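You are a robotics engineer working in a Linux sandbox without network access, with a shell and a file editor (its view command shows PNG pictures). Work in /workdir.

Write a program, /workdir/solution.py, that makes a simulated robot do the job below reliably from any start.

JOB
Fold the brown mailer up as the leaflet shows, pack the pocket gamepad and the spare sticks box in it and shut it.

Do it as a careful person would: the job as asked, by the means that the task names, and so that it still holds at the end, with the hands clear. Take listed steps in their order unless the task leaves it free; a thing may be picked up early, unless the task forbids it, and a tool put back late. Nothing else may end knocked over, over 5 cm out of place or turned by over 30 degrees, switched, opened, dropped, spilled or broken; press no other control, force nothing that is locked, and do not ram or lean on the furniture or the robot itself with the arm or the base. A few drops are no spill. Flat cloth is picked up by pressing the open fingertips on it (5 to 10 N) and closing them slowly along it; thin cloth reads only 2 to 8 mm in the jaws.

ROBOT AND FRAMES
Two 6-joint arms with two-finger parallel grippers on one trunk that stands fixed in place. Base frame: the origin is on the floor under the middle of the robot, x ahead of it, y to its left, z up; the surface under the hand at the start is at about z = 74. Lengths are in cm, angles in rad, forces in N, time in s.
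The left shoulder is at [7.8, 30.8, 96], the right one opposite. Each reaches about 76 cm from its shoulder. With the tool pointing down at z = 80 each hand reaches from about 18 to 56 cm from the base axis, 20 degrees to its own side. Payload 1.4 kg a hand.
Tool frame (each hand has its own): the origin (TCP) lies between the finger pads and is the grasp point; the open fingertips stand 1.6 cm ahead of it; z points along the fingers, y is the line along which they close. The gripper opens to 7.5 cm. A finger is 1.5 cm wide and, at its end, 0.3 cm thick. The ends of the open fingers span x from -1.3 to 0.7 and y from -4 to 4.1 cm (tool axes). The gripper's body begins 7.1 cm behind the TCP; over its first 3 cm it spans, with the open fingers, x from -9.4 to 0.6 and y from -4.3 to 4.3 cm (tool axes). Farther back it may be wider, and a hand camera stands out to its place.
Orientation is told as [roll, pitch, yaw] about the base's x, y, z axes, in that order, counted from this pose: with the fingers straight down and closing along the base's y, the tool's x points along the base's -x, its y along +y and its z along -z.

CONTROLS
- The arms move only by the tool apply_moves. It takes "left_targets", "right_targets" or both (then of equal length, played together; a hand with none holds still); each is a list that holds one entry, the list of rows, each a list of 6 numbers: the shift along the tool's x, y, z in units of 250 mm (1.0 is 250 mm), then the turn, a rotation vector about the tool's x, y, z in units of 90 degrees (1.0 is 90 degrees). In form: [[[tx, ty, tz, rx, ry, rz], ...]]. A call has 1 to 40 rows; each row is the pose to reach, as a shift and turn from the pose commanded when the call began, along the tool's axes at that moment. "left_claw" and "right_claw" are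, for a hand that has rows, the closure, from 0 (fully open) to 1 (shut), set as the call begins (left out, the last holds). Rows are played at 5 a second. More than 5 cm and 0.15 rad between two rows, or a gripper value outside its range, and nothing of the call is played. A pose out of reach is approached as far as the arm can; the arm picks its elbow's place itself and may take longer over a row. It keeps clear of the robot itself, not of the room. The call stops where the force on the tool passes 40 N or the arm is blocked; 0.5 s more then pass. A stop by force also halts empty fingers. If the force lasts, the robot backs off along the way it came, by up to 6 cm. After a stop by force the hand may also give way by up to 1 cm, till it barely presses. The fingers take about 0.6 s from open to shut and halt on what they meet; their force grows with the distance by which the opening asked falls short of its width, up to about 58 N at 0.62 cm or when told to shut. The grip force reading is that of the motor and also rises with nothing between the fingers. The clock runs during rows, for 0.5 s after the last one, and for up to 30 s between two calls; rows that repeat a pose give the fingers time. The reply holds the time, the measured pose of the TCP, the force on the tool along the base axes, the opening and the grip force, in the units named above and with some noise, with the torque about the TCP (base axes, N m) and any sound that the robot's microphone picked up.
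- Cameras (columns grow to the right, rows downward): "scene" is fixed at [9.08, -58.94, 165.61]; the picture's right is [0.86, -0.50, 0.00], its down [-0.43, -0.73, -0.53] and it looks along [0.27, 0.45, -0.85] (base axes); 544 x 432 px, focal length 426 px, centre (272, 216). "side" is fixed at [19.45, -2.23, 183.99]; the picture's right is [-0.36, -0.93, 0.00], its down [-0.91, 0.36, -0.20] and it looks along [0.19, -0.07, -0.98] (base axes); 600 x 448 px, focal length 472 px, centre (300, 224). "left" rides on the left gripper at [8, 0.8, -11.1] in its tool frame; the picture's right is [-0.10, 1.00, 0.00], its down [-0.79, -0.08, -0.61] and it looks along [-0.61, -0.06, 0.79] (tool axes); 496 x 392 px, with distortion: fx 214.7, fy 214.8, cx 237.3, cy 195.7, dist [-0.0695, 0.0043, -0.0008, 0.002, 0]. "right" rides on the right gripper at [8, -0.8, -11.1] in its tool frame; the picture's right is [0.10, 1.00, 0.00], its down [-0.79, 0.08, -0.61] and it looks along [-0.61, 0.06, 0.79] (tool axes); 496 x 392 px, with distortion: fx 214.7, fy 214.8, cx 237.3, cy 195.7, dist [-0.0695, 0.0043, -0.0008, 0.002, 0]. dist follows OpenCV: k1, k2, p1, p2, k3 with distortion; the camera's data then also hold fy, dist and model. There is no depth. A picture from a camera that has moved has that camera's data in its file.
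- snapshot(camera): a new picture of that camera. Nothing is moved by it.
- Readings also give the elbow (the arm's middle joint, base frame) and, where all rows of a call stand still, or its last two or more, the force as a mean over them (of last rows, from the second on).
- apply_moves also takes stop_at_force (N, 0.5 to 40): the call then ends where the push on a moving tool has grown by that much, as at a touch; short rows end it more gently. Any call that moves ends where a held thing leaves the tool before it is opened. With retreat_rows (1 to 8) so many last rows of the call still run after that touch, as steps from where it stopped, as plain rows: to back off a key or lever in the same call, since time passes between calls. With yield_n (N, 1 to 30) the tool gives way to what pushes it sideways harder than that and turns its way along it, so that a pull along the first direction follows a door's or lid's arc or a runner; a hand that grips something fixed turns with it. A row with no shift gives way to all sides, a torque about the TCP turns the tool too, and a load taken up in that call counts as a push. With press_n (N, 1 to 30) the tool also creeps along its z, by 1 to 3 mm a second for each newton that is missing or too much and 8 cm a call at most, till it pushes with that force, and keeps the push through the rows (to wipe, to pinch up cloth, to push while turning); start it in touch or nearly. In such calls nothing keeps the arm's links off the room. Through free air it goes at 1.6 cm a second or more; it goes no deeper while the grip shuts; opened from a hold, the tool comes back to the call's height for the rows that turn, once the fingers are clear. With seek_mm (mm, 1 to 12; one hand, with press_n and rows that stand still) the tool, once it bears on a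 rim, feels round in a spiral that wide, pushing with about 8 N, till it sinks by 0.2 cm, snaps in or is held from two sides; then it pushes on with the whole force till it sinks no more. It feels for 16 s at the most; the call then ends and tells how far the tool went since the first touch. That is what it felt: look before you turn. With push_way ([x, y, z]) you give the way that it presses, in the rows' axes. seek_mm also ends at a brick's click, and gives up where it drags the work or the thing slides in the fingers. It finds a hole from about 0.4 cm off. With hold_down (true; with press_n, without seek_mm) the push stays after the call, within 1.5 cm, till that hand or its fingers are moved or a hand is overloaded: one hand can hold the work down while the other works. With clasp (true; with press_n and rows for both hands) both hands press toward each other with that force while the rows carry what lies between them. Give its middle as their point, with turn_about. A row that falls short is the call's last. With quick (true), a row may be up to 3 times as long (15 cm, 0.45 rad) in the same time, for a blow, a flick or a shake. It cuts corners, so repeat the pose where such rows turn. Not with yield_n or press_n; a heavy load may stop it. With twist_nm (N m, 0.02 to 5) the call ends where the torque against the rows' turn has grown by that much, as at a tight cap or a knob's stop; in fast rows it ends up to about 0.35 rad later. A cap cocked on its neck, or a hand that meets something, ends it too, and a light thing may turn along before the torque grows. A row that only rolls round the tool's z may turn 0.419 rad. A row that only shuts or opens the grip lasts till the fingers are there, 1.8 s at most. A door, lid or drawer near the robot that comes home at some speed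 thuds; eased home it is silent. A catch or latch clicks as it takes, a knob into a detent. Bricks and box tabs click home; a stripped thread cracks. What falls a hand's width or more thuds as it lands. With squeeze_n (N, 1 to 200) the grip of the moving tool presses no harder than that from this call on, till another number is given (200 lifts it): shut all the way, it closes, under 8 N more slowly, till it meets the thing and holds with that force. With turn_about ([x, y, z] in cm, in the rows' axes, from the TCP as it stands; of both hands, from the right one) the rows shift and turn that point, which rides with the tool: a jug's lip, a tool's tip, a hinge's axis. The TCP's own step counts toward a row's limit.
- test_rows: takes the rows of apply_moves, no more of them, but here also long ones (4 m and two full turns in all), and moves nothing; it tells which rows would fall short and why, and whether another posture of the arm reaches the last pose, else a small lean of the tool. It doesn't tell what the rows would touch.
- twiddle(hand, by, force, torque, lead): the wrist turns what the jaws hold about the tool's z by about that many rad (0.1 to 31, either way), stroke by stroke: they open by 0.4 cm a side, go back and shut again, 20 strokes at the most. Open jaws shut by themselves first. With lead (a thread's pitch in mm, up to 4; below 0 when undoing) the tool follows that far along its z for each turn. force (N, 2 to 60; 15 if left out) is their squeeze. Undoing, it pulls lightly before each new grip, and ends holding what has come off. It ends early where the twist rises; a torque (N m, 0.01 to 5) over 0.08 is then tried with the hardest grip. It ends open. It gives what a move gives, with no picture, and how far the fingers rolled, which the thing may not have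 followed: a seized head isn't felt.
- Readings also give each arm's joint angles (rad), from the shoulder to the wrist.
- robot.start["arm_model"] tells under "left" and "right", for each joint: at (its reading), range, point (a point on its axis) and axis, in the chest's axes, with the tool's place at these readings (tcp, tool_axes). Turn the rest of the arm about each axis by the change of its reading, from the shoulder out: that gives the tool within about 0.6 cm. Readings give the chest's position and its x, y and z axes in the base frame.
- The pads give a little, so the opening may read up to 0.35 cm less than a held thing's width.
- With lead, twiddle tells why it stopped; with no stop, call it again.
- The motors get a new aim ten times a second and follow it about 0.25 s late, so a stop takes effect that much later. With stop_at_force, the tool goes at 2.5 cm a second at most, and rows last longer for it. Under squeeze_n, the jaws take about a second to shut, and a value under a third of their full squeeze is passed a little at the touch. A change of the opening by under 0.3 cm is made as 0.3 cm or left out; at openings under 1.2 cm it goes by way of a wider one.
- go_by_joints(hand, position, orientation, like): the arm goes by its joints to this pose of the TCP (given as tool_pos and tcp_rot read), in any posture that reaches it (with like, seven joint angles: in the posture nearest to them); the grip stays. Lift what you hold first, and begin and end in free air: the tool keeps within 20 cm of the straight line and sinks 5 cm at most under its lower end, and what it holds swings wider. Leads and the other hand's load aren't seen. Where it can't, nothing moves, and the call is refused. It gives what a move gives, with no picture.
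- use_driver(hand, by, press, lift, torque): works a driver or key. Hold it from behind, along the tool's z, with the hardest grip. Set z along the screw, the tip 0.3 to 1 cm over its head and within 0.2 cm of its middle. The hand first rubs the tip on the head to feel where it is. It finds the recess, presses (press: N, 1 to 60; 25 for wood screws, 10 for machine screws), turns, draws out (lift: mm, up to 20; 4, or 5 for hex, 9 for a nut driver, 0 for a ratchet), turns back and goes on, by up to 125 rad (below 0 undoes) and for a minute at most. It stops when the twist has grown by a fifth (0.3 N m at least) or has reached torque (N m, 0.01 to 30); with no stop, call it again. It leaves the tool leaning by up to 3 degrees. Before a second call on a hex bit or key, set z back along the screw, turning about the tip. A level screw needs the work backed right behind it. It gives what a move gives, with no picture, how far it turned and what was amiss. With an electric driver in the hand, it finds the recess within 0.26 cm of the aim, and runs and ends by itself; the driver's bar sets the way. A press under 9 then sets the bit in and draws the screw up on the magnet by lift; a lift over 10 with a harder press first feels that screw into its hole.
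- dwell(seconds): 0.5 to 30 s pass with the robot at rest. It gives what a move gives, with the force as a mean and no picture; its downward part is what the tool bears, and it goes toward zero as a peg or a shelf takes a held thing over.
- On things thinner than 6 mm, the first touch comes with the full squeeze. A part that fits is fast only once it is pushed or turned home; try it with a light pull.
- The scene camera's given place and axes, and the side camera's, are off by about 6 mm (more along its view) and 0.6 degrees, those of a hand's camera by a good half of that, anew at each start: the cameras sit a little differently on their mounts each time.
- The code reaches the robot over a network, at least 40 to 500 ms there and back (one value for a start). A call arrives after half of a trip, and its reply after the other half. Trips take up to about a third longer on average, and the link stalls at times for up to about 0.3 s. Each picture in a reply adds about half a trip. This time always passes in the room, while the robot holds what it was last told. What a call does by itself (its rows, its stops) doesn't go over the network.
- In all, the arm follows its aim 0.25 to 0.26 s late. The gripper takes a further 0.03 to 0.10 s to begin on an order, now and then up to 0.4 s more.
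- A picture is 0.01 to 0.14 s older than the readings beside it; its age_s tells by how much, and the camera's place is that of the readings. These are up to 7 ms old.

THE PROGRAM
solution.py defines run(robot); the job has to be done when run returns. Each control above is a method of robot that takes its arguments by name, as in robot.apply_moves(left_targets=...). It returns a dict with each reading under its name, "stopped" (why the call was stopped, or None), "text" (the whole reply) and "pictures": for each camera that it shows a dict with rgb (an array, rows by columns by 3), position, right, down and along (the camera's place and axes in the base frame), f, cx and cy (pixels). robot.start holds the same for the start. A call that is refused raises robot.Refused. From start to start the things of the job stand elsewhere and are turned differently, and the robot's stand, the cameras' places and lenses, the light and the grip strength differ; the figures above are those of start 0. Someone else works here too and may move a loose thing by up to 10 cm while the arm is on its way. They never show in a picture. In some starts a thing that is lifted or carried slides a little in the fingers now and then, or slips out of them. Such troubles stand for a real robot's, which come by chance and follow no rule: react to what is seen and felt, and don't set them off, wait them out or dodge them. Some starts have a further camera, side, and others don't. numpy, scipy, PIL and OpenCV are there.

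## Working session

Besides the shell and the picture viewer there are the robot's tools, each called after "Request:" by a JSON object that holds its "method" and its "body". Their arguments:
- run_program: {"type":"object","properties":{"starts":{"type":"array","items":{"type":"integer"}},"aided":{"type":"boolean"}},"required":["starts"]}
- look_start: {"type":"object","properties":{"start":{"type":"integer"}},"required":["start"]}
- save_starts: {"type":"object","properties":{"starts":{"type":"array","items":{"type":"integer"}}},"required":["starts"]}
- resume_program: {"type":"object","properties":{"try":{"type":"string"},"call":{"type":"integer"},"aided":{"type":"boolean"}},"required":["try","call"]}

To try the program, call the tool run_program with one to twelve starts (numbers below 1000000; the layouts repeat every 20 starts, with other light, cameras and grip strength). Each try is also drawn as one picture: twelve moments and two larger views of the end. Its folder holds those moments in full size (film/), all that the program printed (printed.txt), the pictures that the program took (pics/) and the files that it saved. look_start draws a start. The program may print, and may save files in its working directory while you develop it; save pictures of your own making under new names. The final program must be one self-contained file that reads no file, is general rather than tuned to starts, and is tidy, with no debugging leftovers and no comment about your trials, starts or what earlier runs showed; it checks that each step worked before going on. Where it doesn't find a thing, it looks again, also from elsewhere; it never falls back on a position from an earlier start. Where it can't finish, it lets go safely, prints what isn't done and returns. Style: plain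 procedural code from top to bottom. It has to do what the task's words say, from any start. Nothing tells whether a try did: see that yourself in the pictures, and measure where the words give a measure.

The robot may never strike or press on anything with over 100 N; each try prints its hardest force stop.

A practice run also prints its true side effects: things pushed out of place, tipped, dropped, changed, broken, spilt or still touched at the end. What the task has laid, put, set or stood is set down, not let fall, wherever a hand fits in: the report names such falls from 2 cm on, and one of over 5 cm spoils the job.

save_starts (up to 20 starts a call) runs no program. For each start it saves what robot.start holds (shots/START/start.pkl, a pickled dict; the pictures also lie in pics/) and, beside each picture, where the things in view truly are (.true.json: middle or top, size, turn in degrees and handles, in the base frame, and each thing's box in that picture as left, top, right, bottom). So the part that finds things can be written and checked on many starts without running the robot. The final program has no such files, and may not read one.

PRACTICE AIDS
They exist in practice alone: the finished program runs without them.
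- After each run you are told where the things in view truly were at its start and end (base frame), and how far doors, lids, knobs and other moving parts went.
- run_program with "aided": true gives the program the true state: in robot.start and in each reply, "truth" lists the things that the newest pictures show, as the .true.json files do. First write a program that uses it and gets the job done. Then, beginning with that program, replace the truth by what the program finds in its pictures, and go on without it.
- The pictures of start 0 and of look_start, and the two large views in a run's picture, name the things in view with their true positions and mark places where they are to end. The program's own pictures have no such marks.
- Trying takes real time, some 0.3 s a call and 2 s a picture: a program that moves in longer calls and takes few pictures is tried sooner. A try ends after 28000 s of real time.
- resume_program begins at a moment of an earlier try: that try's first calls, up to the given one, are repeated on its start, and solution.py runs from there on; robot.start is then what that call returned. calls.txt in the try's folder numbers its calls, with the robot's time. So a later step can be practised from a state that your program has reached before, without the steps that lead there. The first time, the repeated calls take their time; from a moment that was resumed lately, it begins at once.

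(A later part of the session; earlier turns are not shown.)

```bash
cd /workdir && cat src/see.py
```

```text
# Pictures are redrawn as those of an ideal camera with this focal length, centre and size.
FOCAL, CENTRE, SIZE = 215.0, np.array([280.0, 215.0]), (560, 430)
# Views from above cover this part of the table, in cells of half a centimetre.
GRID = np.stack(np.meshgrid(np.arange(8, 80, 0.5), np.arange(-60, 60, 0.5), indexing="ij"), -1)


def project(pts):
    return FOCAL * pts[..., :2] / np.maximum(pts[..., 2:], 0.5) + CENTRE


def sample(image, uv):
    uv = uv.astype(np.float32)
    return cv2.remap(image, uv[..., 0], uv[..., 1], cv2.INTER_LINEAR)


def ramp(x, low, high):
    return np.clip((x - low) / (high - low), 0, 1)


def cover(solids):
    """The pixels that convex solids cover; their corners are given in the camera's frame."""
    mask = np.zeros(SIZE[::-1], np.uint8)
    corners = np.int32(16 * np.clip(project(np.vstack(solids)), -3000, 3000) + 0.5)
    for part in np.split(corners, np.cumsum([len(s) for s in solids[:-1]], dtype=int)):
        cv2.fillConvexPoly(mask, cv2.convexHull(part), 1, shift=4)
    return mask


def view_of(hand, pic, q, lean, width):
    """Straighten a hand camera's picture and tell its colours apart. warm is 0 on the blue mat and 1 on the brown card; grey
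    things have 0.63 and the sticks box has -0.5. clear is what the gripper doesn't hide."""
    x, y = np.moveaxis((np.stack(np.meshgrid(*map(np.arange, SIZE)), -1) - CENTRE) / FOCAL, -1, 0)
    k1, k2, p1, p2, k3 = pic.get("dist", np.zeros(5))
    r2 = x * x + y * y
    gain = 1 + r2 * (k1 + r2 * (k2 + r2 * k3))
    u = pic["f"] * (x * gain + 2 * p1 * x * y + p2 * (r2 + 2 * x * x)) + pic["cx"] - 0.5
    v = pic.get("fy", pic["f"]) * (y * gain + p1 * (r2 + 2 * y * y) + 2 * p2 * x * y) + pic["cy"] - 0.5
    rgb = cv2.remap(pic["rgb"], np.float32(u), np.float32(v), cv2.INTER_CUBIC, borderMode=cv2.BORDER_REPLICATE)
    S["mount"].setdefault(hand, inv(fk(hand, q)[0]) @ pose(pic["position"], square(np.array([pic["right"], pic["down"], pic["along"]]).T)))
    finger = np.array([(0.6, 0, 1.6), (-0.5, 0, 1.6), (0.6, 0.8, -1), (0.6, 2.7, -5), (0.6, 2.7, -7), (0.6, 0, -7), (-9, 0, -6), (-6, 0, -5)])
    body = [(x, y, z) for x in (-9, 0.6) for y in (-4.5, 4.5) for z in (-5.7, -12)]
    own = cover([carry(inv(S["mount"][hand]), p) for p in (body, finger + [0, width / 2, 0], finger * [1, -1, 1] - [0, width / 2, 0])])
    clear = (u > 0) & (v > 0) & (u < pic["rgb"].shape[1] - 1) & (v < pic["rgb"].shape[0] - 1) & (cv2.dilate(own, np.ones((7, 7))) == 0)
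    r, g, b = cv2.split(cv2.GaussianBlur(np.float32(rgb), (0, 0), 0.7) + 8)
    full = np.where(r > 255, np.maximum(r, 0.9 * g * g / b), r)  # what red would read if it weren't overexposed
    warm = np.log(full / b)
    blue = (warm < -0.2) & (g > 60) & clear
    if blue.sum() > 3000:
        S["tint"][hand] = np.median(warm[blue]), np.median(g[blue])
    return dict(hand=hand, q=q, lean=lean, rgb=rgb, red=r, clear=np.float32(clear),
                warm=np.float32((warm - S["tint"][hand][0]) / 0.92), bright=np.float32(g / S["tint"][hand][1]))


def photos(hands):
    """A picture from each of these hands, once they have come to rest."""
    S["reply"] = S["robot"].dwell(seconds=0.5)
    return [view_of(h, S["robot"].snapshot(camera=h)["pictures"][h], joints(h), leaning(h), opening(h)) for h in hands]


def eye(view):
    """Where the camera truly was."""
    return true_pose(view["hand"], view["q"], view["lean"]) @ S["mount"][view["hand"]]


def evidence(view, name):
    """For each pixel, 1 where it shows a thing of this colour, -1 where it shows something else, and 0 where it can't tell."""
    warm = view["warm"]
    grey = ramp(warm, 0.35, 0.5) * ramp(warm, 0.85, 0.75)
    known = view["clear"] * (1 - cv2.erode(grey * ramp(view["bright"], 0.7, 0.5), np.ones((3, 3))))
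    if name == "card":
        core = cv2.erode(ramp(warm, 0.78, 0.88) * ramp(warm, 1.45, 1.3), np.ones((2, 2)))
        like = cv2.dilate(core, np.ones((6, 6)), anchor=(2, 2)) * ramp(warm, 0.3, 0.65)
    elif name == "mat":
        like = ramp(warm, 0.4, 0.2)
    elif name == "gamepad":
        like = cv2.dilate(cv2.erode(grey, np.ones((5, 5))), np.ones((7, 7))) * ramp(warm, 0.15, 0.45)
    else:
        like = cv2.morphologyEx(ramp(warm, -0.13, -0.3), cv2.MORPH_CLOSE, np.ones((7, 7)))
    return np.float32((2 * like - 1) * known)


def from_above(view, name, height):
    """A picture's evidence for a colour, laid on the level plane at this height. What is seen at a slant counts less."""
    camera = eye(view)
    rays = np.dstack([GRID, np.full(GRID.shape[:2], TABLE + height)]) - camera[:3, 3]
    steep = np.float32(ramp(-rays[..., 2] / np.linalg.norm(rays, axis=-1), 0.3, 0.5))
    return steep * sample(evidence(view, name), project(rays @ camera[:3, :3]))


def footprint(outlines, place, grow=0.0, origin=GRID[0, 0], shape=GRID.shape[:2]):
    """The cells that these outlines cover when they lie at (x, y, yaw), widened by grow."""
    mask = np.zeros(shape, np.uint8)
    for outline in outlines:
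        cells = 2 * (np.array(outline) @ rot("z", place[2])[:2, :2].T + place[:2] - origin)
        cv2.fillPoly(mask, [np.int32(np.round(16 * cells[:, ::-1]))], 1, shift=4)
    return widened(mask > 0, grow)


def widened(cells, by):
    return cv2.distanceTransform(np.uint8(~cells), cv2.DIST_L2, 5) <= 2 * by


def best_match(views, name, height, outlines, yaws, rim, allowed=True):
    """Where from above these outlines are best filled with a colour that is missing on a rim round them; and how well, up to 1."""
    layers = np.array([from_above(v, name, height) * S.get("mat", True) for v in views])
    n = int(2 * (np.linalg.norm(np.vstack(outlines), axis=1).max() + rim)) + 1
    padded = np.pad(layers.sum(0) / np.maximum(abs(layers).sum(0), 1), n)
    found = []
    for yaw in yaws:
        inner, outer = [footprint(outlines, np.array([0, 0, yaw]), grow, np.full(2, -n / 2), (2 * n + 1,) * 2) for grow in (0, rim)]
        template = np.float32(inner / inner.sum() - (outer & ~inner) / (outer & ~inner).sum()) / 2
        _, score, _, (j, i) = cv2.minMaxLoc(cv2.matchTemplate(padded, template, cv2.TM_CCORR) * np.float32(allowed))
        found.append((score, *GRID[i, j], yaw))
    return np.array(max(found)[1:]), max(found)[0]


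def silhouette_fit(views, name, solids, guess, steps, scans={}):
    """Change the numbers that solids takes till its outline agrees best with the pictures. scans gives for some of them
    values to try first. Also tells the share of the outline's seen area that has the colour, less the rest."""
    seen = [(inv(eye(v)), evidence(v, name)) for v in views]

    def tally(x, layer=lambda e: e):
        parts = solids(x)
        return sum(cv2.sumElems(cv2.copyTo(layer(e), cover([carry(back, p) for p in parts])))[0] for back, e in seen)

    def score(x):
        return tally(x) - 2 * np.sum(((x - guess) / steps) ** 2) ** 0.5

    x, best = guess, score(guess)
    for size in (1, 0.5, 0.25, 0.12, 0.06):
        for sweep in range(12):
            before = best
            for k, step in enumerate(np.diag(steps)):
                scan = scans.get(k, []) if sweep == 1 and size > 0.4 else []
                for trial in [x + size * step, x - size * step] + [x + step * (value - x[k]) / steps[k] for value in scan]:
                    value = score(trial)
                    if value > best:
                        x, best = trial, value
            if best <= before and sweep > 0:
                break
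    return x, tally(x) / max(tally(x, abs), 1)


def prism(outline, low, high):
    return np.array([(x, y, z) for x, y in outline for z in (low, high)])


def find_thing(name, views, near=None, floor=0.0):
    """A thing's place (x, y, yaw) on the mat or near a place, or None."""
    outline, height = THINGS[name]["outline"], THINGS[name]["height"]
    allowed = S["table"] if near is None else np.linalg.norm(GRID - near[:2], axis=-1) < 14
    place, score = best_match(views, name, floor + 0.8 * height, [outline], range(0, 180, 10), 1.5, allowed)
    if score < (0.55 if near is None else 0.45):
        return None
    views = sorted(views, key=lambda v: -np.sum(from_above(v, name, floor + height)[footprint([outline], place)]))[:3]
    body = prism(outline, floor, floor + height)
    place, share = silhouette_fit(views, name, lambda x: [carry(flat_pose(*x), body)], place, np.array([0.6, 0.6, 6]))
    return place if share > 0.5 else None


def find_mailer(views, names):
    """Fit the mailer's place and the angles of these creases. Tells how well that agrees with the pictures, up to 1."""
    slabs = {n: prism(p[3], 0, CARD) for n, p in PANELS.items()}

    def solids(x):
        F, B = frames({**S["angles"], **dict(zip(names, np.maximum(x[3:], least)))}), flat_pose(*x[:3])
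        return [carry(B @ F[n], slab) for n, slab in slabs.items()]

    least = [-40 if n == "lid" else 0 for n in names]
    guess = np.r_[S["box"], [S["angles"][n] for n in names]]
    scans = {3 + k: range(low, 105, 10) for k, low in enumerate(least)}
    x, share = silhouette_fit(views, "card", solids, guess, np.r_[1, 1, 3, [8] * len(names)], scans)
    S["box"] = x[:3]
    S["angles"].update(zip(names, np.maximum(x[3:], least)))
    return share


def map_table(views):
    """Note where the mat is free or lies under the flat blank, how far it spreads, and where on it no big thing stands."""
    mat = np.max([from_above(v, "mat", 0) for v in views], 0) > 0.5
    free = widened(~widened(~mat, 1), 1) | footprint(BLANK, S["box"], 1)
    labels = cv2.connectedComponents(np.uint8(free))[1]
    S["free"] = labels == np.bincount(labels[free]).argmax()
    S["mat"] = np.outer(np.maximum.accumulate(S["free"].sum(1) > 100), S["free"].sum(0) > 20)
    S["table"] = S["mat"] & ~widened(~widened(S["free"] | ~S["mat"], 7.5), 8.5)


def flat_fit(view, seen, reaches=(35, 30, 25, 18, 12, 8, 5, 3, 2, 2, 2)):
    """Draw the flat blank's pose in the camera's frame onto its edges in the picture. Also tells how many edge points agree."""
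    warm = ramp(view["warm"], 0.6, 0.85) * ramp(view["red"], 53, 83) * cv2.erode(view["clear"], np.ones((5, 5)))
    blue = ramp(view["warm"], 0.35, 0.12)
    P = np.c_[EDGES[:, :2], np.full(len(EDGES), CARD)]
    N = np.c_[EDGES[:, 2:], np.zeros(len(EDGES))]
    rows = np.arange(len(EDGES))
    for reach in reaches:
        Q = carry(seen, P)
        uv = project(Q)
        t = project(carry(seen, P + 0.1 * np.cross(N, [0, 0, 1]))) - uv
        n = np.c_[t[:, 1], -t[:, 0]] / (np.linalg.norm(t, axis=1)[:, None] + 1e-9)
        n *= np.sign(np.sum(n * (project(carry(seen, P + 0.1 * N)) - uv), 1))[:, None]
        d = np.arange(-reach - 4, reach + 4.01, 0.5)
        line = uv[:, None] + d[None, :, None] * n[:, None]
        r, w, b = [sample(np.float32(layer), line) for layer in (view["red"], warm, blue)]
        g = (r[:, 7:-9] - r[:, 9:-7]) / (r[:, 4:-12] + 12) * w[:, 3:-13]
        if reach > 4:
            g = g * np.maximum(b[:, 16:], b[:, 12:-4])
        d = d[8:-8]
        k = np.clip(np.argmax(g * np.exp(-0.5 * (d / reach) ** 2), 1), 1, len(d) - 2)
        before, peak, after = g[rows, k - 1], g[rows, k], g[rows, k + 1]
        off = d[k] + 0.25 * np.clip((before - after) / np.minimum(before - 2 * peak + after, -1e-6), -2, 2)
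        ok = (peak > 0.06) & (Q[:, 2] > 3)
        J = np.stack([np.sum((project(Q + 1e-3 * dq) - uv) * n, 1) / 1e-3 for dq in [*np.eye(3), *(np.cross(a, Q) for a in np.eye(3))]], 1)
        x = np.zeros(6)
        for _ in range(6):
            weight = ok / (1 + ((off - J @ x) / max(0.5, reach / 4)) ** 2)
            x = np.linalg.solve(J.T @ (weight[:, None] * J) + np.diag([1, 1, 1, 100, 100, 100]) * reach ** 2 / 4, J.T @ (weight * off))
        seen = pose(x[:3], expm(x[3:])) @ seen
    return seen, np.sum(ok & (np.abs(off - J @ x) < 1))


def tip_pixel(gray, guess):
    x0, y0 = np.int32(guess) - 16
    g = cv2.resize(np.float32(gray[y0:y0 + 36, x0:x0 + 32]), None, fx=6, fy=6, interpolation=cv2.INTER_CUBIC)
    dark, bright = np.percentile(g, 3), np.median(g[:24])
    _, labels, stats, _ = cv2.connectedComponentsWithStats(np.uint8(g < (dark + bright) / 2))
    ys, xs = np.nonzero(labels == 1 + np.argmax(stats[1:, 4]))
    return np.array([x0 + (xs[ys <= ys.min() + 6].mean() + 0.5) / 6, y0 + ys.min() / 6]) - 0.5


def camera_mount(hand, views):
    """The camera's pose on the tool, from where the open fingertips show in its pictures."""
    M = S["mount"][hand]
    gray = np.max([v["rgb"].max(-1) for v in views if v["hand"] == hand], 0)
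    A, b = np.zeros((3, 3)), np.zeros(3)
    for tip in ([0.58, 3.93, 1.6], [0.58, -3.93, 1.6]):
        d = M[:3, :3] @ np.r_[(tip_pixel(gray, project(carry(inv(M), tip))) - CENTRE) / FOCAL, 1]
        across = np.eye(3) - np.outer(d, d) / (d @ d)
        A, b = A + across, b + across @ tip
    return pose(np.linalg.solve(A, b), M[:3, :3])


def fit_arms(views, box):
    """Fit both arms' errors and the blank's place to what the hand cameras saw of the flat blank. Gives each view's misfit."""
    mounts = {h: camera_mount(h, views) for h in HANDS}
    ahead = {h: ik(h, pose((42, 30 * SIDE[h], 88), DOWN))[0] for h in HANDS}
    n = len(ERROR_MEAN)

    def unpack(z):
        errors = {h: ERROR_MEAN + ERROR_SPREAD * z[k * n:k * n + n] for k, h in enumerate(HANDS)}
        return errors, {h: mounts[h] @ pose(p[27:30], expm(np.radians(p[24:27]))) for h, p in errors.items()}, box + z[-3:]

    def misfit(z):
        errors, mount, place = unpack(z)
        out = []
        for v in views:
            h = v["hand"]
            D = inv(true_pose(h, v["q"], v["lean"], errors[h])) @ flat_pose(*place) @ inv(v["seen"]) @ inv(mount[h])
            out.append(np.r_[(carry(D, TIP) - TIP) / 0.06, np.degrees(rotvec(D[:3, :3])) / 0.13] * v["weight"])
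        for h, q in ahead.items():  # straight ahead of its shoulder a hand is about where it reads
            out.append((true_pose(h, q, 0.0, errors[h]) - fk(h, q)[0])[:3, 3] / [0.3, 0.2, 0.15])
        return np.concatenate(out)

    z = np.zeros(2 * n + 3)
    prior = np.diag(np.r_[np.ones(2 * n), [0.01] * 3])
    for _ in range(3):
        e = misfit(z)
        J = np.stack([(misfit(z + 0.01 * d) - e) / 0.01 for d in np.eye(len(z))], 1)
        z = z - np.linalg.solve(J.T @ J + prior, J.T @ e + prior @ z)
    S["errors"], S["mount"], S["box"] = unpack(z)
    for h in HANDS:
        start_from_here(h)
    return np.sqrt(np.mean(misfit(z)[:-6].reshape(-1, 6) ** 2, 1))
```

```bash
cd /workdir && cat src/dbg.py; cat st.py; cat mock.py; cat off.py; ls runs | tail -15
```

```text
import pickle, base64, zlib, sys
np.set_printoptions(precision=2, suppress=True, linewidth=200)
SHORT = {"front wall": "front", "back wall": "back", "lid": "lid", "tuck flap": "tuck"}
for _n, _k in (("left", "L"), ("right", "R")):
    SHORT.update({_n + " " + a: b + _k for a, b in {"front ear": "front", "back ear": "back", "outer wall": "outer", "wall top": "top", "inner wall": "inner", "lid wing": "wing"}.items()})
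D = dict(box=None, angles={}, things={}, snaps=0, stage=0, said={}, file=None, what="", lastbox=None, fixes=0)


def fm(v, n=1):
    return "(" + ",".join("%.*f" % (n, x) for x in v) + ")"


def log(*a):
    if D["file"] is None:
        D["file"] = open("log.txt", "w", buffering=1)
    print(*a, file=D["file"])


def truth_of(r):
    ang, box = {}, None
    for t in r.get("truth") or []:
        if t["name"] == "brown mailer":
            box = np.r_[t["centre"], (t["yaw"] + 270) % 360 - 180, t["tilt"]]
        elif t["name"][13:] in SHORT and "now" in t:
            ang[SHORT[t["name"][13:]]] = t["now"]
    return box, ang


def note_truth(r):
    box, ang = truth_of(r)
    D["fresh"] = ang
    D["angles"] = {**D["angles"], **ang}
    if box is not None:
        D["box"] = box
    for t in r.get("truth") or []:
        name = {"pocket gamepad": "gamepad", "spare sticks box": "sticks box"}.get(t["name"])
        if name:
            D["things"] = {**D["things"], name: np.array([*t["centre"], t["yaw"], t["tilt"]])}


def state():
    return {k: v for k, v in S.items() if k not in ("robot", "reply", "views")}


def callers(n=2):
    f, who = sys._getframe(2), []
    while f is not None and len(who) < n:
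        if f.f_code.co_name not in ("send", "move", "wrapped", "<listcomp>", "<lambda>", "_send", "repeat", "fold"):
            who.append("%s:%d" % (f.f_code.co_name, f.f_lineno))
        f = f.f_back
    return "<".join(who)


def tell(tag, hands):
    r = S["reply"]
    note_truth(r)
    ch = {k: v for k, v in D["angles"].items() if abs(v - D["said"].get(k, 0)) > 1.4}
    D["said"].update(ch)
    moved = ""
    if D["box"] is not None:
        b = D["box"]
        if D["lastbox"] is None or np.any(abs(b - D["lastbox"]) > [0.25, 0.25, 9, 1.0, 1.5]):
            moved = "BOX%s err%s" % (fm(b[[0, 1, 3, 4]]), fm(S["box"] - b[[0, 1, 3]]))
            D["lastbox"] = b
    for k, v in D["things"].items():
        if np.linalg.norm((v - D["said"].get(k, 0))[:3]) > 0.5:
            moved += " %s%s" % (k[:3].upper(), fm(v))
            D["said"][k] = v
    log("%d %.0f %s" % (S["robot"]._n - 1, r["time_s"], tag), moved, " ".join("%s=%.0f" % kv for kv in sorted(ch.items())), "|",
        *["%s%s off%s F%s%s" % (h[0], fm(tip_at(h)), fm(off_goal(h)), fm(r[h + "_contact_force"], 0), " w%.2f" % r[h + "_opening"]) for h in hands],
        *[l for l in r["text"].split("\n") if "sound" in l or "click" in l or "heard" in l or "out of reach" in l], r["stopped"] or "")


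_send, _view_of, _find_mailer, _find_thing, _repeat, _calibrate, _choose, _run, _fit_arms = send, view_of, find_mailer, find_thing, repeat, calibrate, choose_places, run, fit_arms


def send(rows, claws, **options):
    why = _send(rows, claws, **options)
    tell(callers(), list(rows))
    return why


def photos(hands):
    S["reply"] = S["robot"].dwell(seconds=0.5)
    out = []
    for h in hands:
        r = S["robot"].snapshot(camera=h)
        note_truth(r)
        pickle.dump(dict(what=D["what"], who=callers(3), cam=h, pic=r["pictures"][h], q=joints(h), lean=leaning(h), box=D["box"], angles=D["angles"], fresh=D["fresh"], things=D["things"],
                         t=S["reply"]["time_s"], opening={h: opening(h) for h in HANDS}, S=state()), open("snap%03d.pkl" % D["snaps"], "wb"))
        out.append(dict(view_of(h, r["pictures"][h], joints(h), leaning(h), opening(h)), n=D["snaps"]))
        D["snaps"] += 1
    return out


def find_mailer(views, names):
    share = _find_mailer(views, names)
    txt = "  LOOK %s share %.2f box %s" % ([v["n"] for v in views], share, fm(S["box"]))
    if D["box"] is None:
        log(txt, " ".join("%s=%.0f" % (n, S["angles"][n]) for n in names))
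        return share
    e = S["box"] - D["box"][[0, 1, 3]]
    txt += " err " + fm(e, 2) + " " + " ".join("%s=%.0f/%.0f" % (n, S["angles"][n], D["angles"].get(n, -99)) for n in names)
    if SHADOW:
        if np.any(abs(e) > [0.4, 0.4, 2.0]):
            S["box"] = D["box"][[0, 1, 3]]
            txt += " FIXBOX"
        for n, a in D["angles"].items():
            if abs(S["angles"][n] - a) > (3 if n in ("back", "front") else 8):
                S["angles"][n] = a
                txt += " FIX" + n
        share = 1.0
    log(txt)
    return share


def find_thing(name, views, near=None, floor=0.0):
    place = _find_thing(name, views, near, floor)
    t = D["things"].get(name)
    txt = "  THING %s %s near=%s floor=%.1f -> %s" % (name, [v["n"] for v in views][-3:], near is not None, floor, None if place is None else fm(place))
    if t is not None:
        txt += " true " + fm(t)
        there = abs(t[2] - 74 - floor - 0.9) < 1.0 and (near is None or np.linalg.norm(t[:2] - near[:2]) < (8 if floor else 14))
        if SHADOW and near is not None:
            if there and (place is None or np.linalg.norm(place[:2] - t[:2]) > 0.7):
                place, txt = t[[0, 1, 3]], txt + " FIXTHING"
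            elif not there and place is not None:
                place, txt = None, txt + " FIXGHOST"
    log(txt)
    return place


def fit_arms(views, box):
    res = _fit_arms(views, box)
    log("  CAL", len(views), "residual %.2f" % res.max(), fm(S["box"], 2), None if D["box"] is None else fm(S["box"] - D["box"][[0, 1, 3]], 2))
    return res


def calibrate():
    if SAVED is None:
        _calibrate()


def choose_places():
    if "places" not in S:
        S["places"] = _choose()
        log("  PLACES", fm(S["places"][0]), fm(S["places"][1]))
    return S["places"]


def repeat(what, done, step, *args, rests={}):
    D["stage"] += 1
    D["what"] = what
    if D["stage"] < S.get("stage", 0):
        return
    if D["stage"] > STOP:
        raise GiveUp("stop")
    if "views" not in S:
        look()
    S["stage"] = D["stage"]
    pickle.dump(dict(state(), _n=S["robot"]._n - 1, opening={h: opening(h) for h in HANDS}), open("state_%d.pkl" % D["stage"], "wb"))
    log("STAGE", D["stage"], what, "call", S["robot"]._n - 1)
    count = []
    _repeat(what, done, lambda *a: (count.append(1), log("  TRY", len(count)), step(*a)), *args, rests=rests)
    if len(count) > 1:
        print("stage", D["stage"], what, "took", len(count))


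def run(robot):
    if SAVED is not None:
        globals()["begin"] = restore
    note_truth(robot.start)
    _run(robot)
    log("END", S["reply"]["time_s"])


def restore(robot):
    S.update(pickle.loads(zlib.decompress(base64.b64decode(SAVED))))
    S.update(robot=robot, reply=robot.dwell(seconds=0.5))
import sys,pickle,zlib,base64,glob
if len(sys.argv)<2:
    open('/workdir/src/saved.py','w').write('\n\nSAVED = None\n'); sys.exit()
d=glob.glob('/workdir/runs/%03d_start%s'%(int(sys.argv[1]),sys.argv[2]))[0]
s=pickle.load(open(d+'/state_%s.pkl'%sys.argv[3],'rb'))
open('/workdir/src/saved.py','w').write('\n\nSAVED = "%s"\n'%base64.b64encode(zlib.compress(pickle.dumps(s))).decode())
print(d.split('/')[-1],'call',s['_n'])
import sys; sys.path.insert(0,'/workdir'); import plan
import os,pickle,numpy as np,io,contextlib,inspect,json,types
P=types.ModuleType('P'); src=''.join(open('/workdir/src/%s.py'%f).read() for f in ('arm','model','see','job')); open('/tmp/mocksol.py','w').write(src)
exec(compile(src,'/tmp/mocksol.py','exec'),P.__dict__); globals().update({k:v for k,v in P.__dict__.items() if k[0]!='_'})
N=int(sys.argv[1]); 
T={}
for c in ('side','scene'):
    for t in json.load(open(f'/workdir/shots/{N}/pics/000_{c}.true.json'))['things']: T[t['name']]=t
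BOX=np.array([*T['brown mailer']['centre'][:2],T['brown mailer']['yaw']+90])
ITEMS={k:np.array([*T[n]['centre'][:2],T[n]['yaw']]) for k,n in (('gamepad','pocket gamepad'),('sticks box','spare sticks box'))}
INBOX=set()
ideal={h:[] for h in HANDS}
_jf=P.joints_for
def jf(h,T,q0=None):
    q,m=_jf(h,T,q0)
    if sys._getframe(1).f_code.co_name in('move','jump'): ideal[h].append(q)
    return q,m
P.joints_for=jf
def calibrate():
    S['box']=BOX.copy(); cx=np.mean([ITEMS[k][0] for k in ITEMS]); cy=np.mean([ITEMS[k][1] for k in ITEMS])*0.5+BOX[1]*0.5+2
    S['free']=(abs(GRID[...,0]-cx+5)<22)&(abs(GRID[...,1]-cy)<40); S['table']=S['mat']=S['free']; S['views']=[]
    for h in HANDS: jump(h,beside(h))
P.calibrate=calibrate
P.photos=lambda hands:[]
P.find_mailer=lambda v,n:1.0
P.find_thing=lambda name,v,near=None,floor=0:(ITEMS[name].copy() if (name in INBOX)==(floor>0) else None)
_sd=P.set_down
def set_down(hand,w):
    name=S['taken'][1]; _sd(hand,w); print('set',name,ITEMS[name],'->',w[[0,1,3]].round(1)); ITEMS[name]=w[[0,1,3]]
    if w[2]>74.6: INBOX.add(name)
P.set_down=set_down
_take=P.take
def take(name):
    P.MOCK_W=THINGS[name]['width']; h=_take(name); P.MOCK_W=7.0; return h
P.take=take
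P.withdraw=lambda:(_ for _ in ()).throw(RuntimeError('withdraw'))
class Mock:
    class Refused(Exception): pass
    def __init__(s):
        s.r0=pickle.load(open('/workdir/shots/12/start.pkl','rb')); s._n=1; s.t=0
        s.q={h:np.array(s.r0[h+'_joint angles'])[JOINTS] for h in HANDS}; s.open={h:7.5 for h in HANDS}; s.trace=[]; s.real=[]
        s.now=dict(s.q); s.start=dict(s.r0); s.was={h:False for h in HANDS}
    def extra(s):
        f=sys._getframe(2); who=[]
        while f and len(who)<3:
            if f.f_code.co_filename.endswith('mocksol.py') and f.f_code.co_name not in ('send','move','<listcomp>','repeat','fold','do_job','run'): who.append('%s:%d'%(f.f_code.co_name,f.f_lineno))
            f=f.f_back
        return dict(holder=S['holder'],box=np.array(S['box']),angles=dict(S['angles']),who='<'.join(who),items={k:v.copy() for k,v in ITEMS.items() if k not in INBOX and not (S['taken'] and S['taken'][1]==k)},pushing={h:np.linalg.norm(S['goal'][h][6:9])>0 or s.was[h] for h in HANDS})
    def reply(s):
        s.was={h:np.linalg.norm(S['goal'][h][6:9])>0 for h in HANDS}
        r=dict(s.r0); r.update(time_s=s.t,text='',stopped=None); s._n+=1; s.t+=0.3
        for h in HANDS: r[h+'_joint angles']=np.insert(s.now[h],2,0); r[h+'_opening']=s.open[h]
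        return r
    def flush(s,ex):
        n=max(len(v) for v in ideal.values())
        for i in range(n):
            for h in HANDS:
                if i<len(ideal[h]): s.now[h]=ideal[h][i]
            s.real.append((s._n,dict(s.now),dict(s.open),ex))
        for h in HANDS: ideal[h].clear()
    def apply_moves(s,**a):
        rows={}; ex=s.extra()
        for h in HANDS:
            if h+'_claw' in a: s.open[h]=max(0.2,7.5*(1-a[h+"_claw"])) if a.get("squeeze_n",200)>100 or a[h+"_claw"]<1 else getattr(P,"MOCK_W",7.0) if 'latch' not in ex['who'] else 0.9
            if h+'_targets' in a:
                T0=fk(h,s.q[h])[0]; rows[h]=[]; q=s.q[h]
                for r in a[h+'_targets'][0]:
                    q,m=ik(h,T0@pose(np.array(r[:3])*25,expm(np.array(r[3:])*np.pi/2)),q); rows[h].append(q)
        for i in range(len(next(iter(rows.values())))):
            for h in rows: s.q[h]=rows[h][i]
            s.t+=0.2; s.trace.append((s._n,dict(s.q),dict(s.open),ex))
        s.t+=0.5; s.flush(ex)
        return s.reply()
    def go_by_joints(s,hand,position,orientation,like):
        ex=s.extra(); s.q[hand]=np.array(like)[JOINTS]; s.t+=1.5; s.trace.append((s._n,dict(s.q),dict(s.open),ex)); s.flush(ex); return s.reply()
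    def dwell(s,seconds): s.t+=seconds; return s.reply()
P.where=lambda h:true_pose(h,joints(h))
m=Mock(); P.begin(m)
try: P.do_job()
except Exception as e: print('EXC',repr(e),repr(e.__context__),m.real[-1][3]['who'])
print('layout',N,'mock: time %.0f calls %d'%(m.t,m._n))
import geo,lib0
lib0.S.update(S); cards={}; bad={}
def note(key,d,*w):
    if d<bad.get(key,(9,))[0]: bad[key]=(round(float(d),1),*map(str,w))
ONLY=sys.argv[2].split(',') if len(sys.argv)>2 else ['']
for (n,q,op,ex) in m.trace[::2]:
    if not any(o in ex['who'] for o in ONLY): continue
    n=ex['who']; C={h:geo.cloud(h,q[h],op[h]) for h in HANDS}
    for h in HANDS:
        d,k=geo.trunk_gap(C[h])
        if d<1.4: note((n,h+' trunk'),d,k)
    d,a,b=geo.arm_gap(C['left'],C['right'])
    if d<1.5: note((n,'cmd arms'),d,a,b)
for n,q,op,ex in m.real:
    if not any(o in ex['who'] for o in ONLY): continue
    n=ex['who']; T={h:true_pose(h,q[h]) for h in HANDS}; C={h:geo.cloud(h,q[h],op[h],T[h]) for h in HANDS}
    key=(tuple(ex['box']),tuple(sorted(ex['angles'].items())))
    if key not in cards: lib0.S['box']=ex['box']; cards[key]=plan.card(ex['angles'])
    for h in HANDS:
        A=C[h]; z=carry(inv(T[h]),A[0])[:,2]; k=z<-1.2
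        if n.split(':')[0] in ('travel','take','put_in','set_down','look','locate','hold'):
            if ex['pushing'][h] or ex['holder']==h or n.startswith('hold'): k=z<-6.5
            d,a,b=geo.arm_gap((A[0][k],A[1][k]),cards[key])
            if d<0.7: note((n,h+' card'),d,a,b)
        for name,pl in ex['items'].items():
            if 'take' in n or 'set_down' in n: continue
            p=carry(inv(flat_pose(*pl)),A[0]); L=6 if name=='gamepad' else 3.5
            d=np.linalg.norm(np.maximum(abs(p)-[L,2.5,2],0),axis=1)
            if d.min()<1: note((n,h+' '+name),d.min(),A[1][d.argmin()])
        k=z<-3; i=np.argmin(A[0][k,2])
        if A[0][k,2][i]<75.0: note((n,h+' table'),A[0][k,2][i]-74,A[1][k][i])
for k,v in sorted(bad.items()): print('  NEAR',*k,*v)
import sys; sys.path.insert(0,'/workdir')
import pickle,glob,time,numpy as np,cv2
import solution as P
from solution import *
def snaps(run,start):
    d=glob.glob(f'/workdir/runs/{int(run):03d}_start{start}')[0]
    return [s for s in (pickle.load(open(f,'rb')) for f in sorted(glob.glob(d+'/snap*.pkl'))) if 'q' in s]
def starts(run): return sorted(int(d.split('start')[1]) for d in glob.glob(f'/workdir/runs/{int(run):03d}_start*'))
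def use(s):
    S.clear(); S.update(pickle.loads(pickle.dumps(s['S']))); S['tint']={h:(t[0],t[-1]) for h,t in S['tint'].items()}; S['reply']={h+'_joint angles':np.insert(S['told'][h],2,0) for h in HANDS}
def view(s): return P._view_of(s['cam'],s['pic'],s['q'],s['lean'],s['opening'][s['cam']])
def mont(ims,cols,sc=1,out='/workdir/t/a.png'):
    ims=[cv2.resize(i,None,fx=sc,fy=sc,interpolation=cv2.INTER_AREA if sc<1 else cv2.INTER_CUBIC) for i in ims]
    while len(ims)%cols: ims.append(np.zeros_like(ims[0]))
    cv2.imwrite(out,np.vstack([np.hstack(ims[i:i+cols]) for i in range(0,len(ims),cols)]))
058_start4
058_start7
058_start9
059_start0
059_start1
059_start10
059_start12
059_start13
059_start15
059_start16
059_start18
059_start2
059_start4
059_start7
059_start9
```

```bash
cd /workdir && for s in 9 13 18 10; do echo "== $s"; grep -n -B4 -A3 -i "force on\|passed 40\|stopped\|40 N" runs/059_start$s/log.txt | cut -c1-260 | head -50; done
```

```text
== 9
54-103 137 travel:693<crack:914   | r(4.9,-10.7,7.5) off(-0.8,0.6,0.3) F(-3,-2,-0) w7.45 
55-104 138 press_on:698<crack:915   | r(4.7,-10.7,1.4) off(-1.0,0.5,0.3) F(-1,-0,3) w7.45 
56-105 141 press_on:701<crack:915   | r(5.4,-11.8,-0.0) off(-0.3,-0.5,-0.2) F(-1,2,27) w7.45 
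57-106 143 crack:923<do_job:1272   | r(5.6,-11.4,-0.0) off(-0.1,-0.1,-0.2) F(4,2,27) w7.24 
58:107 144 crack:928<do_job:1272   | r(8.2,-11.8,0.1) off(0.0,0.0,0.0) F(2,1,1) w6.84 stopped in row 1 (right hand): the force on the tool passed its limit at 40 N (the readings are from after the stop); the commanded pose is now the measured one
59-109 145 let_go:718<withdraw:1221   | r(8.2,-11.7,0.1) off(0.0,0.1,-0.0) F(2,0,3) w7.49 
60-110 147 let_go:719<withdraw:1221   | r(8.3,-12.0,6.6) off(-0.1,-0.3,-0.5) F(0,0,-2) w7.50 
61-111 151 travel:693<withdraw:1222   | r(1.6,-23.1,14.0) off(-0.4,0.0,-1.0) F(-1,0,1) w7.50 
--
137-192 306 press_on:698<raise_front:981   | l(2.4,5.1,1.0) off(-0.1,0.1,-0.2) F(-0,1,2) w0.00 
138-193 308 press_on:701<raise_front:981   | l(1.9,4.4,0.3) off(-0.6,-0.6,-0.0) F(1,-2,24) w0.00 
139-194 312 raise_front:982<do_job:1276   | r(-13.6,-3.1,1.6) off(-0.3,-0.1,-0.3) F(-2,-1,2) w0.00 
140-195 313 raise_front:984<do_job:1276  front=19 | r(-13.2,-3.3,0.5) off(-0.9,-0.3,0.1) F(-4,-2,2) w0.00 
141:196 314 raise_front:986<do_job:1276 BOX(37.1,-2.5,2.0,0.0) err(-0.4,0.1,-1.5)  | r(-13.3,-3.6,0.6) off(0.0,0.0,0.0) F(0,1,0) w0.00 stopped in row 4 (left hand): the force on the tool passed its limit at 40 N (the readings are from after the stop); the comm
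142-197 316 let_go:718<withdraw:1221 BOX(36.8,-2.6,2.0,0.0) err(-0.1,0.2,-1.5)  | l(2.4,4.5,0.6) off(-0.2,0.4,-0.3) F(1,1,1) w1.49 
143-198 317 let_go:719<withdraw:1221   | l(1.0,9.4,4.9) off(-1.4,0.7,-1.4) F(3,-3,-2) w1.50 
144-199 321 travel:693<withdraw:1222   | l(-3.0,22.4,14.5) off(-1.2,0.4,-0.5) F(1,-1,0) w1.50 
== 13
93-142 229 press_on:698<raise_front:981   | r(2.6,-4.8,1.6) off(0.1,0.2,0.4) F(1,-1,1) w0.00 
94-143 232 press_on:701<raise_front:981 BOX(36.5,0.9,1.0,0.0) err(-0.3,-0.2,0.1)  | r(2.2,-4.8,0.4) off(-0.3,0.2,0.1) F(-1,-2,28) w0.00 
95-144 235 raise_front:982<do_job:1276   | l(-14.0,2.7,1.6) off(-0.5,-0.3,-0.3) F(-1,1,2) w0.00 
96-145 236 raise_front:984<do_job:1276   | l(-13.1,3.4,0.4) off(-0.7,0.3,0.0) F(-5,0,0) w0.00 
97:146 238 raise_front:986<do_job:1276 BOX(36.9,1.1,-1.0,0.0) err(-0.7,-0.4,2.1)  | l(-13.0,3.7,0.6) off(0.0,0.0,0.0) F(-0,0,0) w0.00 stopped in row 4 (right hand): the force on the tool passed its limit at 40 N (the readings are from after the stop); the comm
98-147 239 let_go:718<withdraw:1221  front=15 | l(-13.1,3.9,0.3) off(-0.1,0.3,-0.3) F(-3,1,2) w1.50 
99-148 241 let_go:719<withdraw:1221   | l(-11.6,5.1,7.1) off(0.3,-0.1,-0.2) F(0,0,-2) w1.50 
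100-149 245 travel:693<withdraw:1222   | l(-1.5,21.8,15.2) off(0.0,-0.2,0.2) F(2,1,0) w1.50 
== 18
176-231 352 travel:693<crack:914   | l(-6.1,4.6,6.9) off(-0.1,-0.4,-0.3) F(-1,4,1) w7.46 
177-232 353 press_on:698<crack:915   | l(-6.2,4.5,1.0) off(-0.2,-0.5,-0.1) F(0,1,2) w7.46 
178-233 355 press_on:701<crack:915   | l(-6.3,5.2,-0.0) off(-0.3,0.2,-0.2) F(-1,-2,28) w7.44 
179-234 356 crack:922<do_job:1275   | l(-6.3,4.8,0.3) off(-0.3,-0.2,0.1) F(7,-3,26) w7.44 
180:235 358 crack:923<do_job:1275   | l(-8.6,5.3,0.3) off(0.0,0.0,0.0) F(1,-1,-0) w6.82 stopped in row 4 (left hand): the force on the tool passed its limit at 40 N (the readings are from after the stop); the commanded pose is now the measured one
181-236 359 let_go:718<withdraw:1221   | l(-8.5,5.2,0.2) off(0.0,-0.1,-0.1) F(-0,-1,0) w7.49 
182-237 360 let_go:719<withdraw:1221   | l(-8.8,5.2,6.9) off(0.1,-0.1,-0.4) F(-2,2,-2) w7.49 
183-238 364 travel:693<withdraw:1222   | l(-2.0,22.1,14.0) off(-0.2,0.1,-1.0) F(1,0,2) w7.49 
--
200-258 400 press_on:698<raise_front:981   | r(2.4,-5.2,1.0) off(-0.1,-0.2,-0.2) F(1,0,1) w0.00 
201-259 402 press_on:701<raise_front:981   | r(2.3,-5.2,0.6) off(-0.2,-0.2,0.3) F(-2,-2,29) w0.00 
202-260 405 raise_front:982<do_job:1276   | l(-13.8,3.0,1.7) off(-0.5,0.0,-0.2) F(1,0,1) w0.00 
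203-261 407 raise_front:984<do_job:1276  front=15 | l(-13.3,3.4,0.2) off(-1.0,0.4,-0.1) F(-5,0,2) w0.00 
204:262 408 raise_front:986<do_job:1276 BOX(36.6,1.1,-2.0,0.0) err(-0.4,-0.1,2.0)  | l(-13.2,3.9,0.3) off(0.0,0.0,0.0) F(-0,-0,0) w0.00 stopped in row 3 (right hand): the force on the tool passed its limit at 40 N (the readings are from after the stop); the co
205-263 409 let_go:718<withdraw:1221  front=13 | l(-13.3,4.0,0.3) off(-0.1,0.1,0.0) F(-3,1,2) w1.49 
206-264 410 let_go:719<withdraw:1221   | l(-11.6,5.0,7.0) off(0.6,-0.3,-0.0) F(-0,-1,-2) w1.49 
207-265 414 travel:693<withdraw:1222   | l(-1.7,21.8,15.4) off(0.3,-0.2,0.4) F(2,0,0) w1.49 
--
215-276 431 press_on:698<raise_front:981   | r(2.0,-4.8,1.0) off(-0.5,0.3,-0.2) F(-1,-1,2) w0.00 
216-277 433 press_on:701<raise_front:981   | r(2.7,-5.4,0.5) off(0.2,-0.4,0.2) F(-2,-1,26) w0.00 
217-278 436 raise_front:982<do_job:1276   | l(-13.7,3.2,1.6) off(-0.3,0.2,-0.3) F(0,1,2) w0.00 
218-279 438 raise_front:984<do_job:1276   | l(-12.6,3.0,0.4) off(-0.2,0.0,0.1) F(-4,1,1) w0.00 
219:280 442 raise_front:986<do_job:1276 BOX(38.7,1.4,-13.0,0.0) err(-2.2,-0.4,10.4) front=22 | l(-8.7,4.5,4.4) off(0.0,0.0,0.0) F(2,-2,-0) w0.00 stopped in row 16 (right hand): the force on the tool passed its limit at 40 N (the readings are from after the sto
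220-281 443 let_go:718<withdraw:1221   | l(-8.2,4.3,4.3) off(0.5,-0.2,-0.0) F(1,-0,-1) w1.49 
221-282 444 let_go:719<withdraw:1221   | l(-7.1,5.0,11.4) off(0.4,-0.3,0.2) F(-1,-0,-3) w1.49 
222-283 448 travel:693<withdraw:1222   | l(-0.9,22.9,15.4) off(0.1,-0.1,0.4) F(2,1,0) w1.49 
--
245-309 500 press_on:701<raise_back:960 BOX(39.5,2.0,-15.0,0.0) err(-0.4,-0.5,-0.4)  | r(-0.0,-17.7,0.7) off(0.0,0.3,0.4) F(-3,-2,30) w0.00 
246-310 501 let_go:718<withdraw:1221   | l(4.0,19.7,16.8) off(-0.1,-0.1,-0.2) F(-4,1,-2) w1.49 
247-311 502 let_go:719<withdraw:1221   | l(3.8,20.0,23.2) off(-0.2,0.1,-0.8) F(7,-2,3) w1.49 
248-312 506 travel:693<withdraw:1222   | l(-4.3,21.6,14.6) off(-0.4,-0.1,-0.4) F(3,0,0) w1.49 
249:314 507 let_go:718<withdraw:1221   | r(0.1,-17.3,0.9) off(0.0,0.0,0.0) F(1,-1,1) w1.49 stopped in row 2 (right hand): the force on the tool passed its limit at 40 N (the readings are from after the stop); the commanded pose is now the measured one
250-316 509 travel:693<look:757   | l(-3.9,21.9,15.0) off(0.0,0.1,0.0) F(-1,-0,-2) w1.49 r(0.7,-22.4,14.4) off(-0.3,0.2,-0.6) F(-1,0,-1) w1.49 
251-  LOOK [60, 61] share 0.98 box (39.6,1.9,-15.0) err (0.09,-0.08,-0.02) back=32/32 front=82/83
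252-  TRY 2
--
255-322 518 press_on:701<raise_back:960   | r(-0.1,-17.8,0.7) off(-0.1,0.2,0.4) F(-2,-6,33) w0.00 
256-323 519 let_go:718<withdraw:1221   | l(4.0,19.6,17.1) off(0.0,-0.1,-0.0) F(-2,-0,-1) w1.49 
257-324 521 let_go:719<withdraw:1221   | l(4.0,19.7,23.2) off(0.2,-0.1,-1.0) F(1,-0,-2) w1.49 
258-325 524 travel:693<withdraw:1222   | l(-3.9,21.8,14.5) off(-0.1,0.0,-0.5) F(2,1,1) w1.49 
259:327 526 let_go:718<withdraw:1221   | r(-0.1,-17.5,0.9) off(0.0,0.0,0.0) F(-0,-1,0) w0.26 stopped in row 2 (right hand): the force on the tool passed its limit at 42 N (the readings are from after the stop); the commanded pose is now the measured one
260-329 528 travel:693<look:757   | l(-3.8,21.8,14.8) off(-0.0,0.0,-0.2) F(4,-1,-0) w1.49 r(0.5,-22.3,14.4) off(-0.3,0.3,-0.6) F(-0,0,-1) w0.26 
261-  LOOK [62, 63] share 0.98 box (39.8,2.2,-15.0) err (0.14,-0.03,-0.02) back=32/32 front=82/83
262-  TRY 3
--
265-335 537 press_on:701<raise_back:960 BOX(39.8,2.2,-15.0,0.0) err(0.0,-0.0,-0.0)  | r(-0.2,-18.1,0.7) off(-0.2,-0.0,0.4) F(-1,-1,28) w0.00 
266-336 538 let_go:718<withdraw:1221   | l(3.9,19.9,17.1) off(0.1,0.0,0.1) F(-1,1,1) w1.49 
267-337 540 let_go:719<withdraw:1221   | l(3.7,19.9,23.2) off(-0.1,0.1,-0.8) F(0,-0,0) w1.49 
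268-338 543 travel:693<withdraw:1222   | l(-3.9,21.5,14.7) off(-0.2,-0.3,-0.3) F(3,0,0) w1.49 
269:340 545 let_go:718<withdraw:1221   | r(-0.4,-18.0,0.8) off(0.0,0.0,0.0) F(2,1,1) w0.65 stopped in row 2 (right hand): the force on the tool passed its limit at 40 N (the readings are from after the stop); the commanded pose is now the measured one
== 10
51-98 120 press_on:698<crack:915   | l(5.6,10.8,1.4) off(-0.0,-0.5,0.3) F(-1,0,2) w7.50 
52-99 123 press_on:701<crack:915   | l(5.6,11.6,0.3) off(-0.1,0.3,0.1) F(1,-0,31) w7.50 
53-100 124 crack:922<do_job:1272   | l(5.7,11.7,0.4) off(0.0,0.4,0.2) F(-6,-1,29) w7.50 
54-101 125 crack:923<do_job:1272   | l(5.5,11.6,0.3) off(-0.2,0.3,0.1) F(5,-2,30) w6.97 
55:102 131 crack:928<do_job:1272 BOX(31.1,6.0,0.0,11.0) err(0.5,-0.2,1.0) back=11 | l(7.8,12.0,2.1) off(0.0,0.0,0.0) F(-1,-1,3) w5.49 stopped in row 19 (left hand): the arm was blocked (hand on something outside); the commanded pose is now the measured one
56-103 132 let_go:718<withdraw:1221 BOX(31.0,6.0,0.0,0.0) err(0.6,-0.2,1.0)  | l(8.2,11.9,2.5) off(0.4,-0.0,0.4) F(3,-0,2) w6.97 
57-104 133 let_go:719<withdraw:1221   | l(2.9,12.1,7.3) off(-0.8,0.2,-0.5) F(2,-1,-0) w6.97 
58-105 138 travel:693<withdraw:1222   | l(0.5,22.4,14.3) off(-0.3,0.4,-0.7) F(-2,-1,1) w6.97 
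--
189-243 414 raise_side:1087<fold_side:1124  innerL=4 outerL=73 | l(-3.0,12.2,9.8) off(0.0,0.0,0.1) F(-2,1,2) w5.18 
190-244 416 raise_side:1089<fold_side:1124  backL=90 front=81 frontL=90 innerL=27 outerL=90 topL=60 | l(-3.1,6.5,7.2) off(-0.1,0.5,-0.3) F(1,3,4) w5.18 
191-245 417 latch_side:1106<fold_side:1125  frontL=88 innerL=23 outerL=85 topL=80 | l(-3.1,7.1,6.6) off(-0.1,0.2,-0.3) F(1,-1,4) w3.91 
192-246 418 latch_side:1107<fold_side:1125  innerL=32 topL=78 | l(-3.0,7.5,6.4) off(0.0,-0.3,-0.3) F(2,-3,4) w2.79 
193:247 420 latch_side:1108<fold_side:1125  innerL=58 outerL=88 topL=81 | l(-3.0,8.4,4.5) off(0.0,0.0,0.0) F(-0,0,-0) w2.76 stopped in row 4 (left hand): the held thing left the tool; the commanded pose is now the measured one
194-248 421 latch_side:1108<fold_side:1125  front=83 innerL=77 topL=82 | l(-2.9,7.2,2.5) off(0.1,-0.4,-0.3) F(-1,1,2) w2.73 r(6.0,-8.4,11.4) off(0.5,-0.6,-0.1) F(-0,-4,14) w0.22 
195-249 423 latch_side:1109<fold_side:1125  innerL=113 outerL=90 topL=67 | l(-2.9,9.2,2.5) off(0.1,-0.3,-0.3) F(2,-3,-2) w0.84 
196-250 424 latch_side:1111<fold_side:1125   | l(-2.8,9.1,2.6) off(0.2,-0.3,-0.2) F(2,-2,11) w0.90 
```

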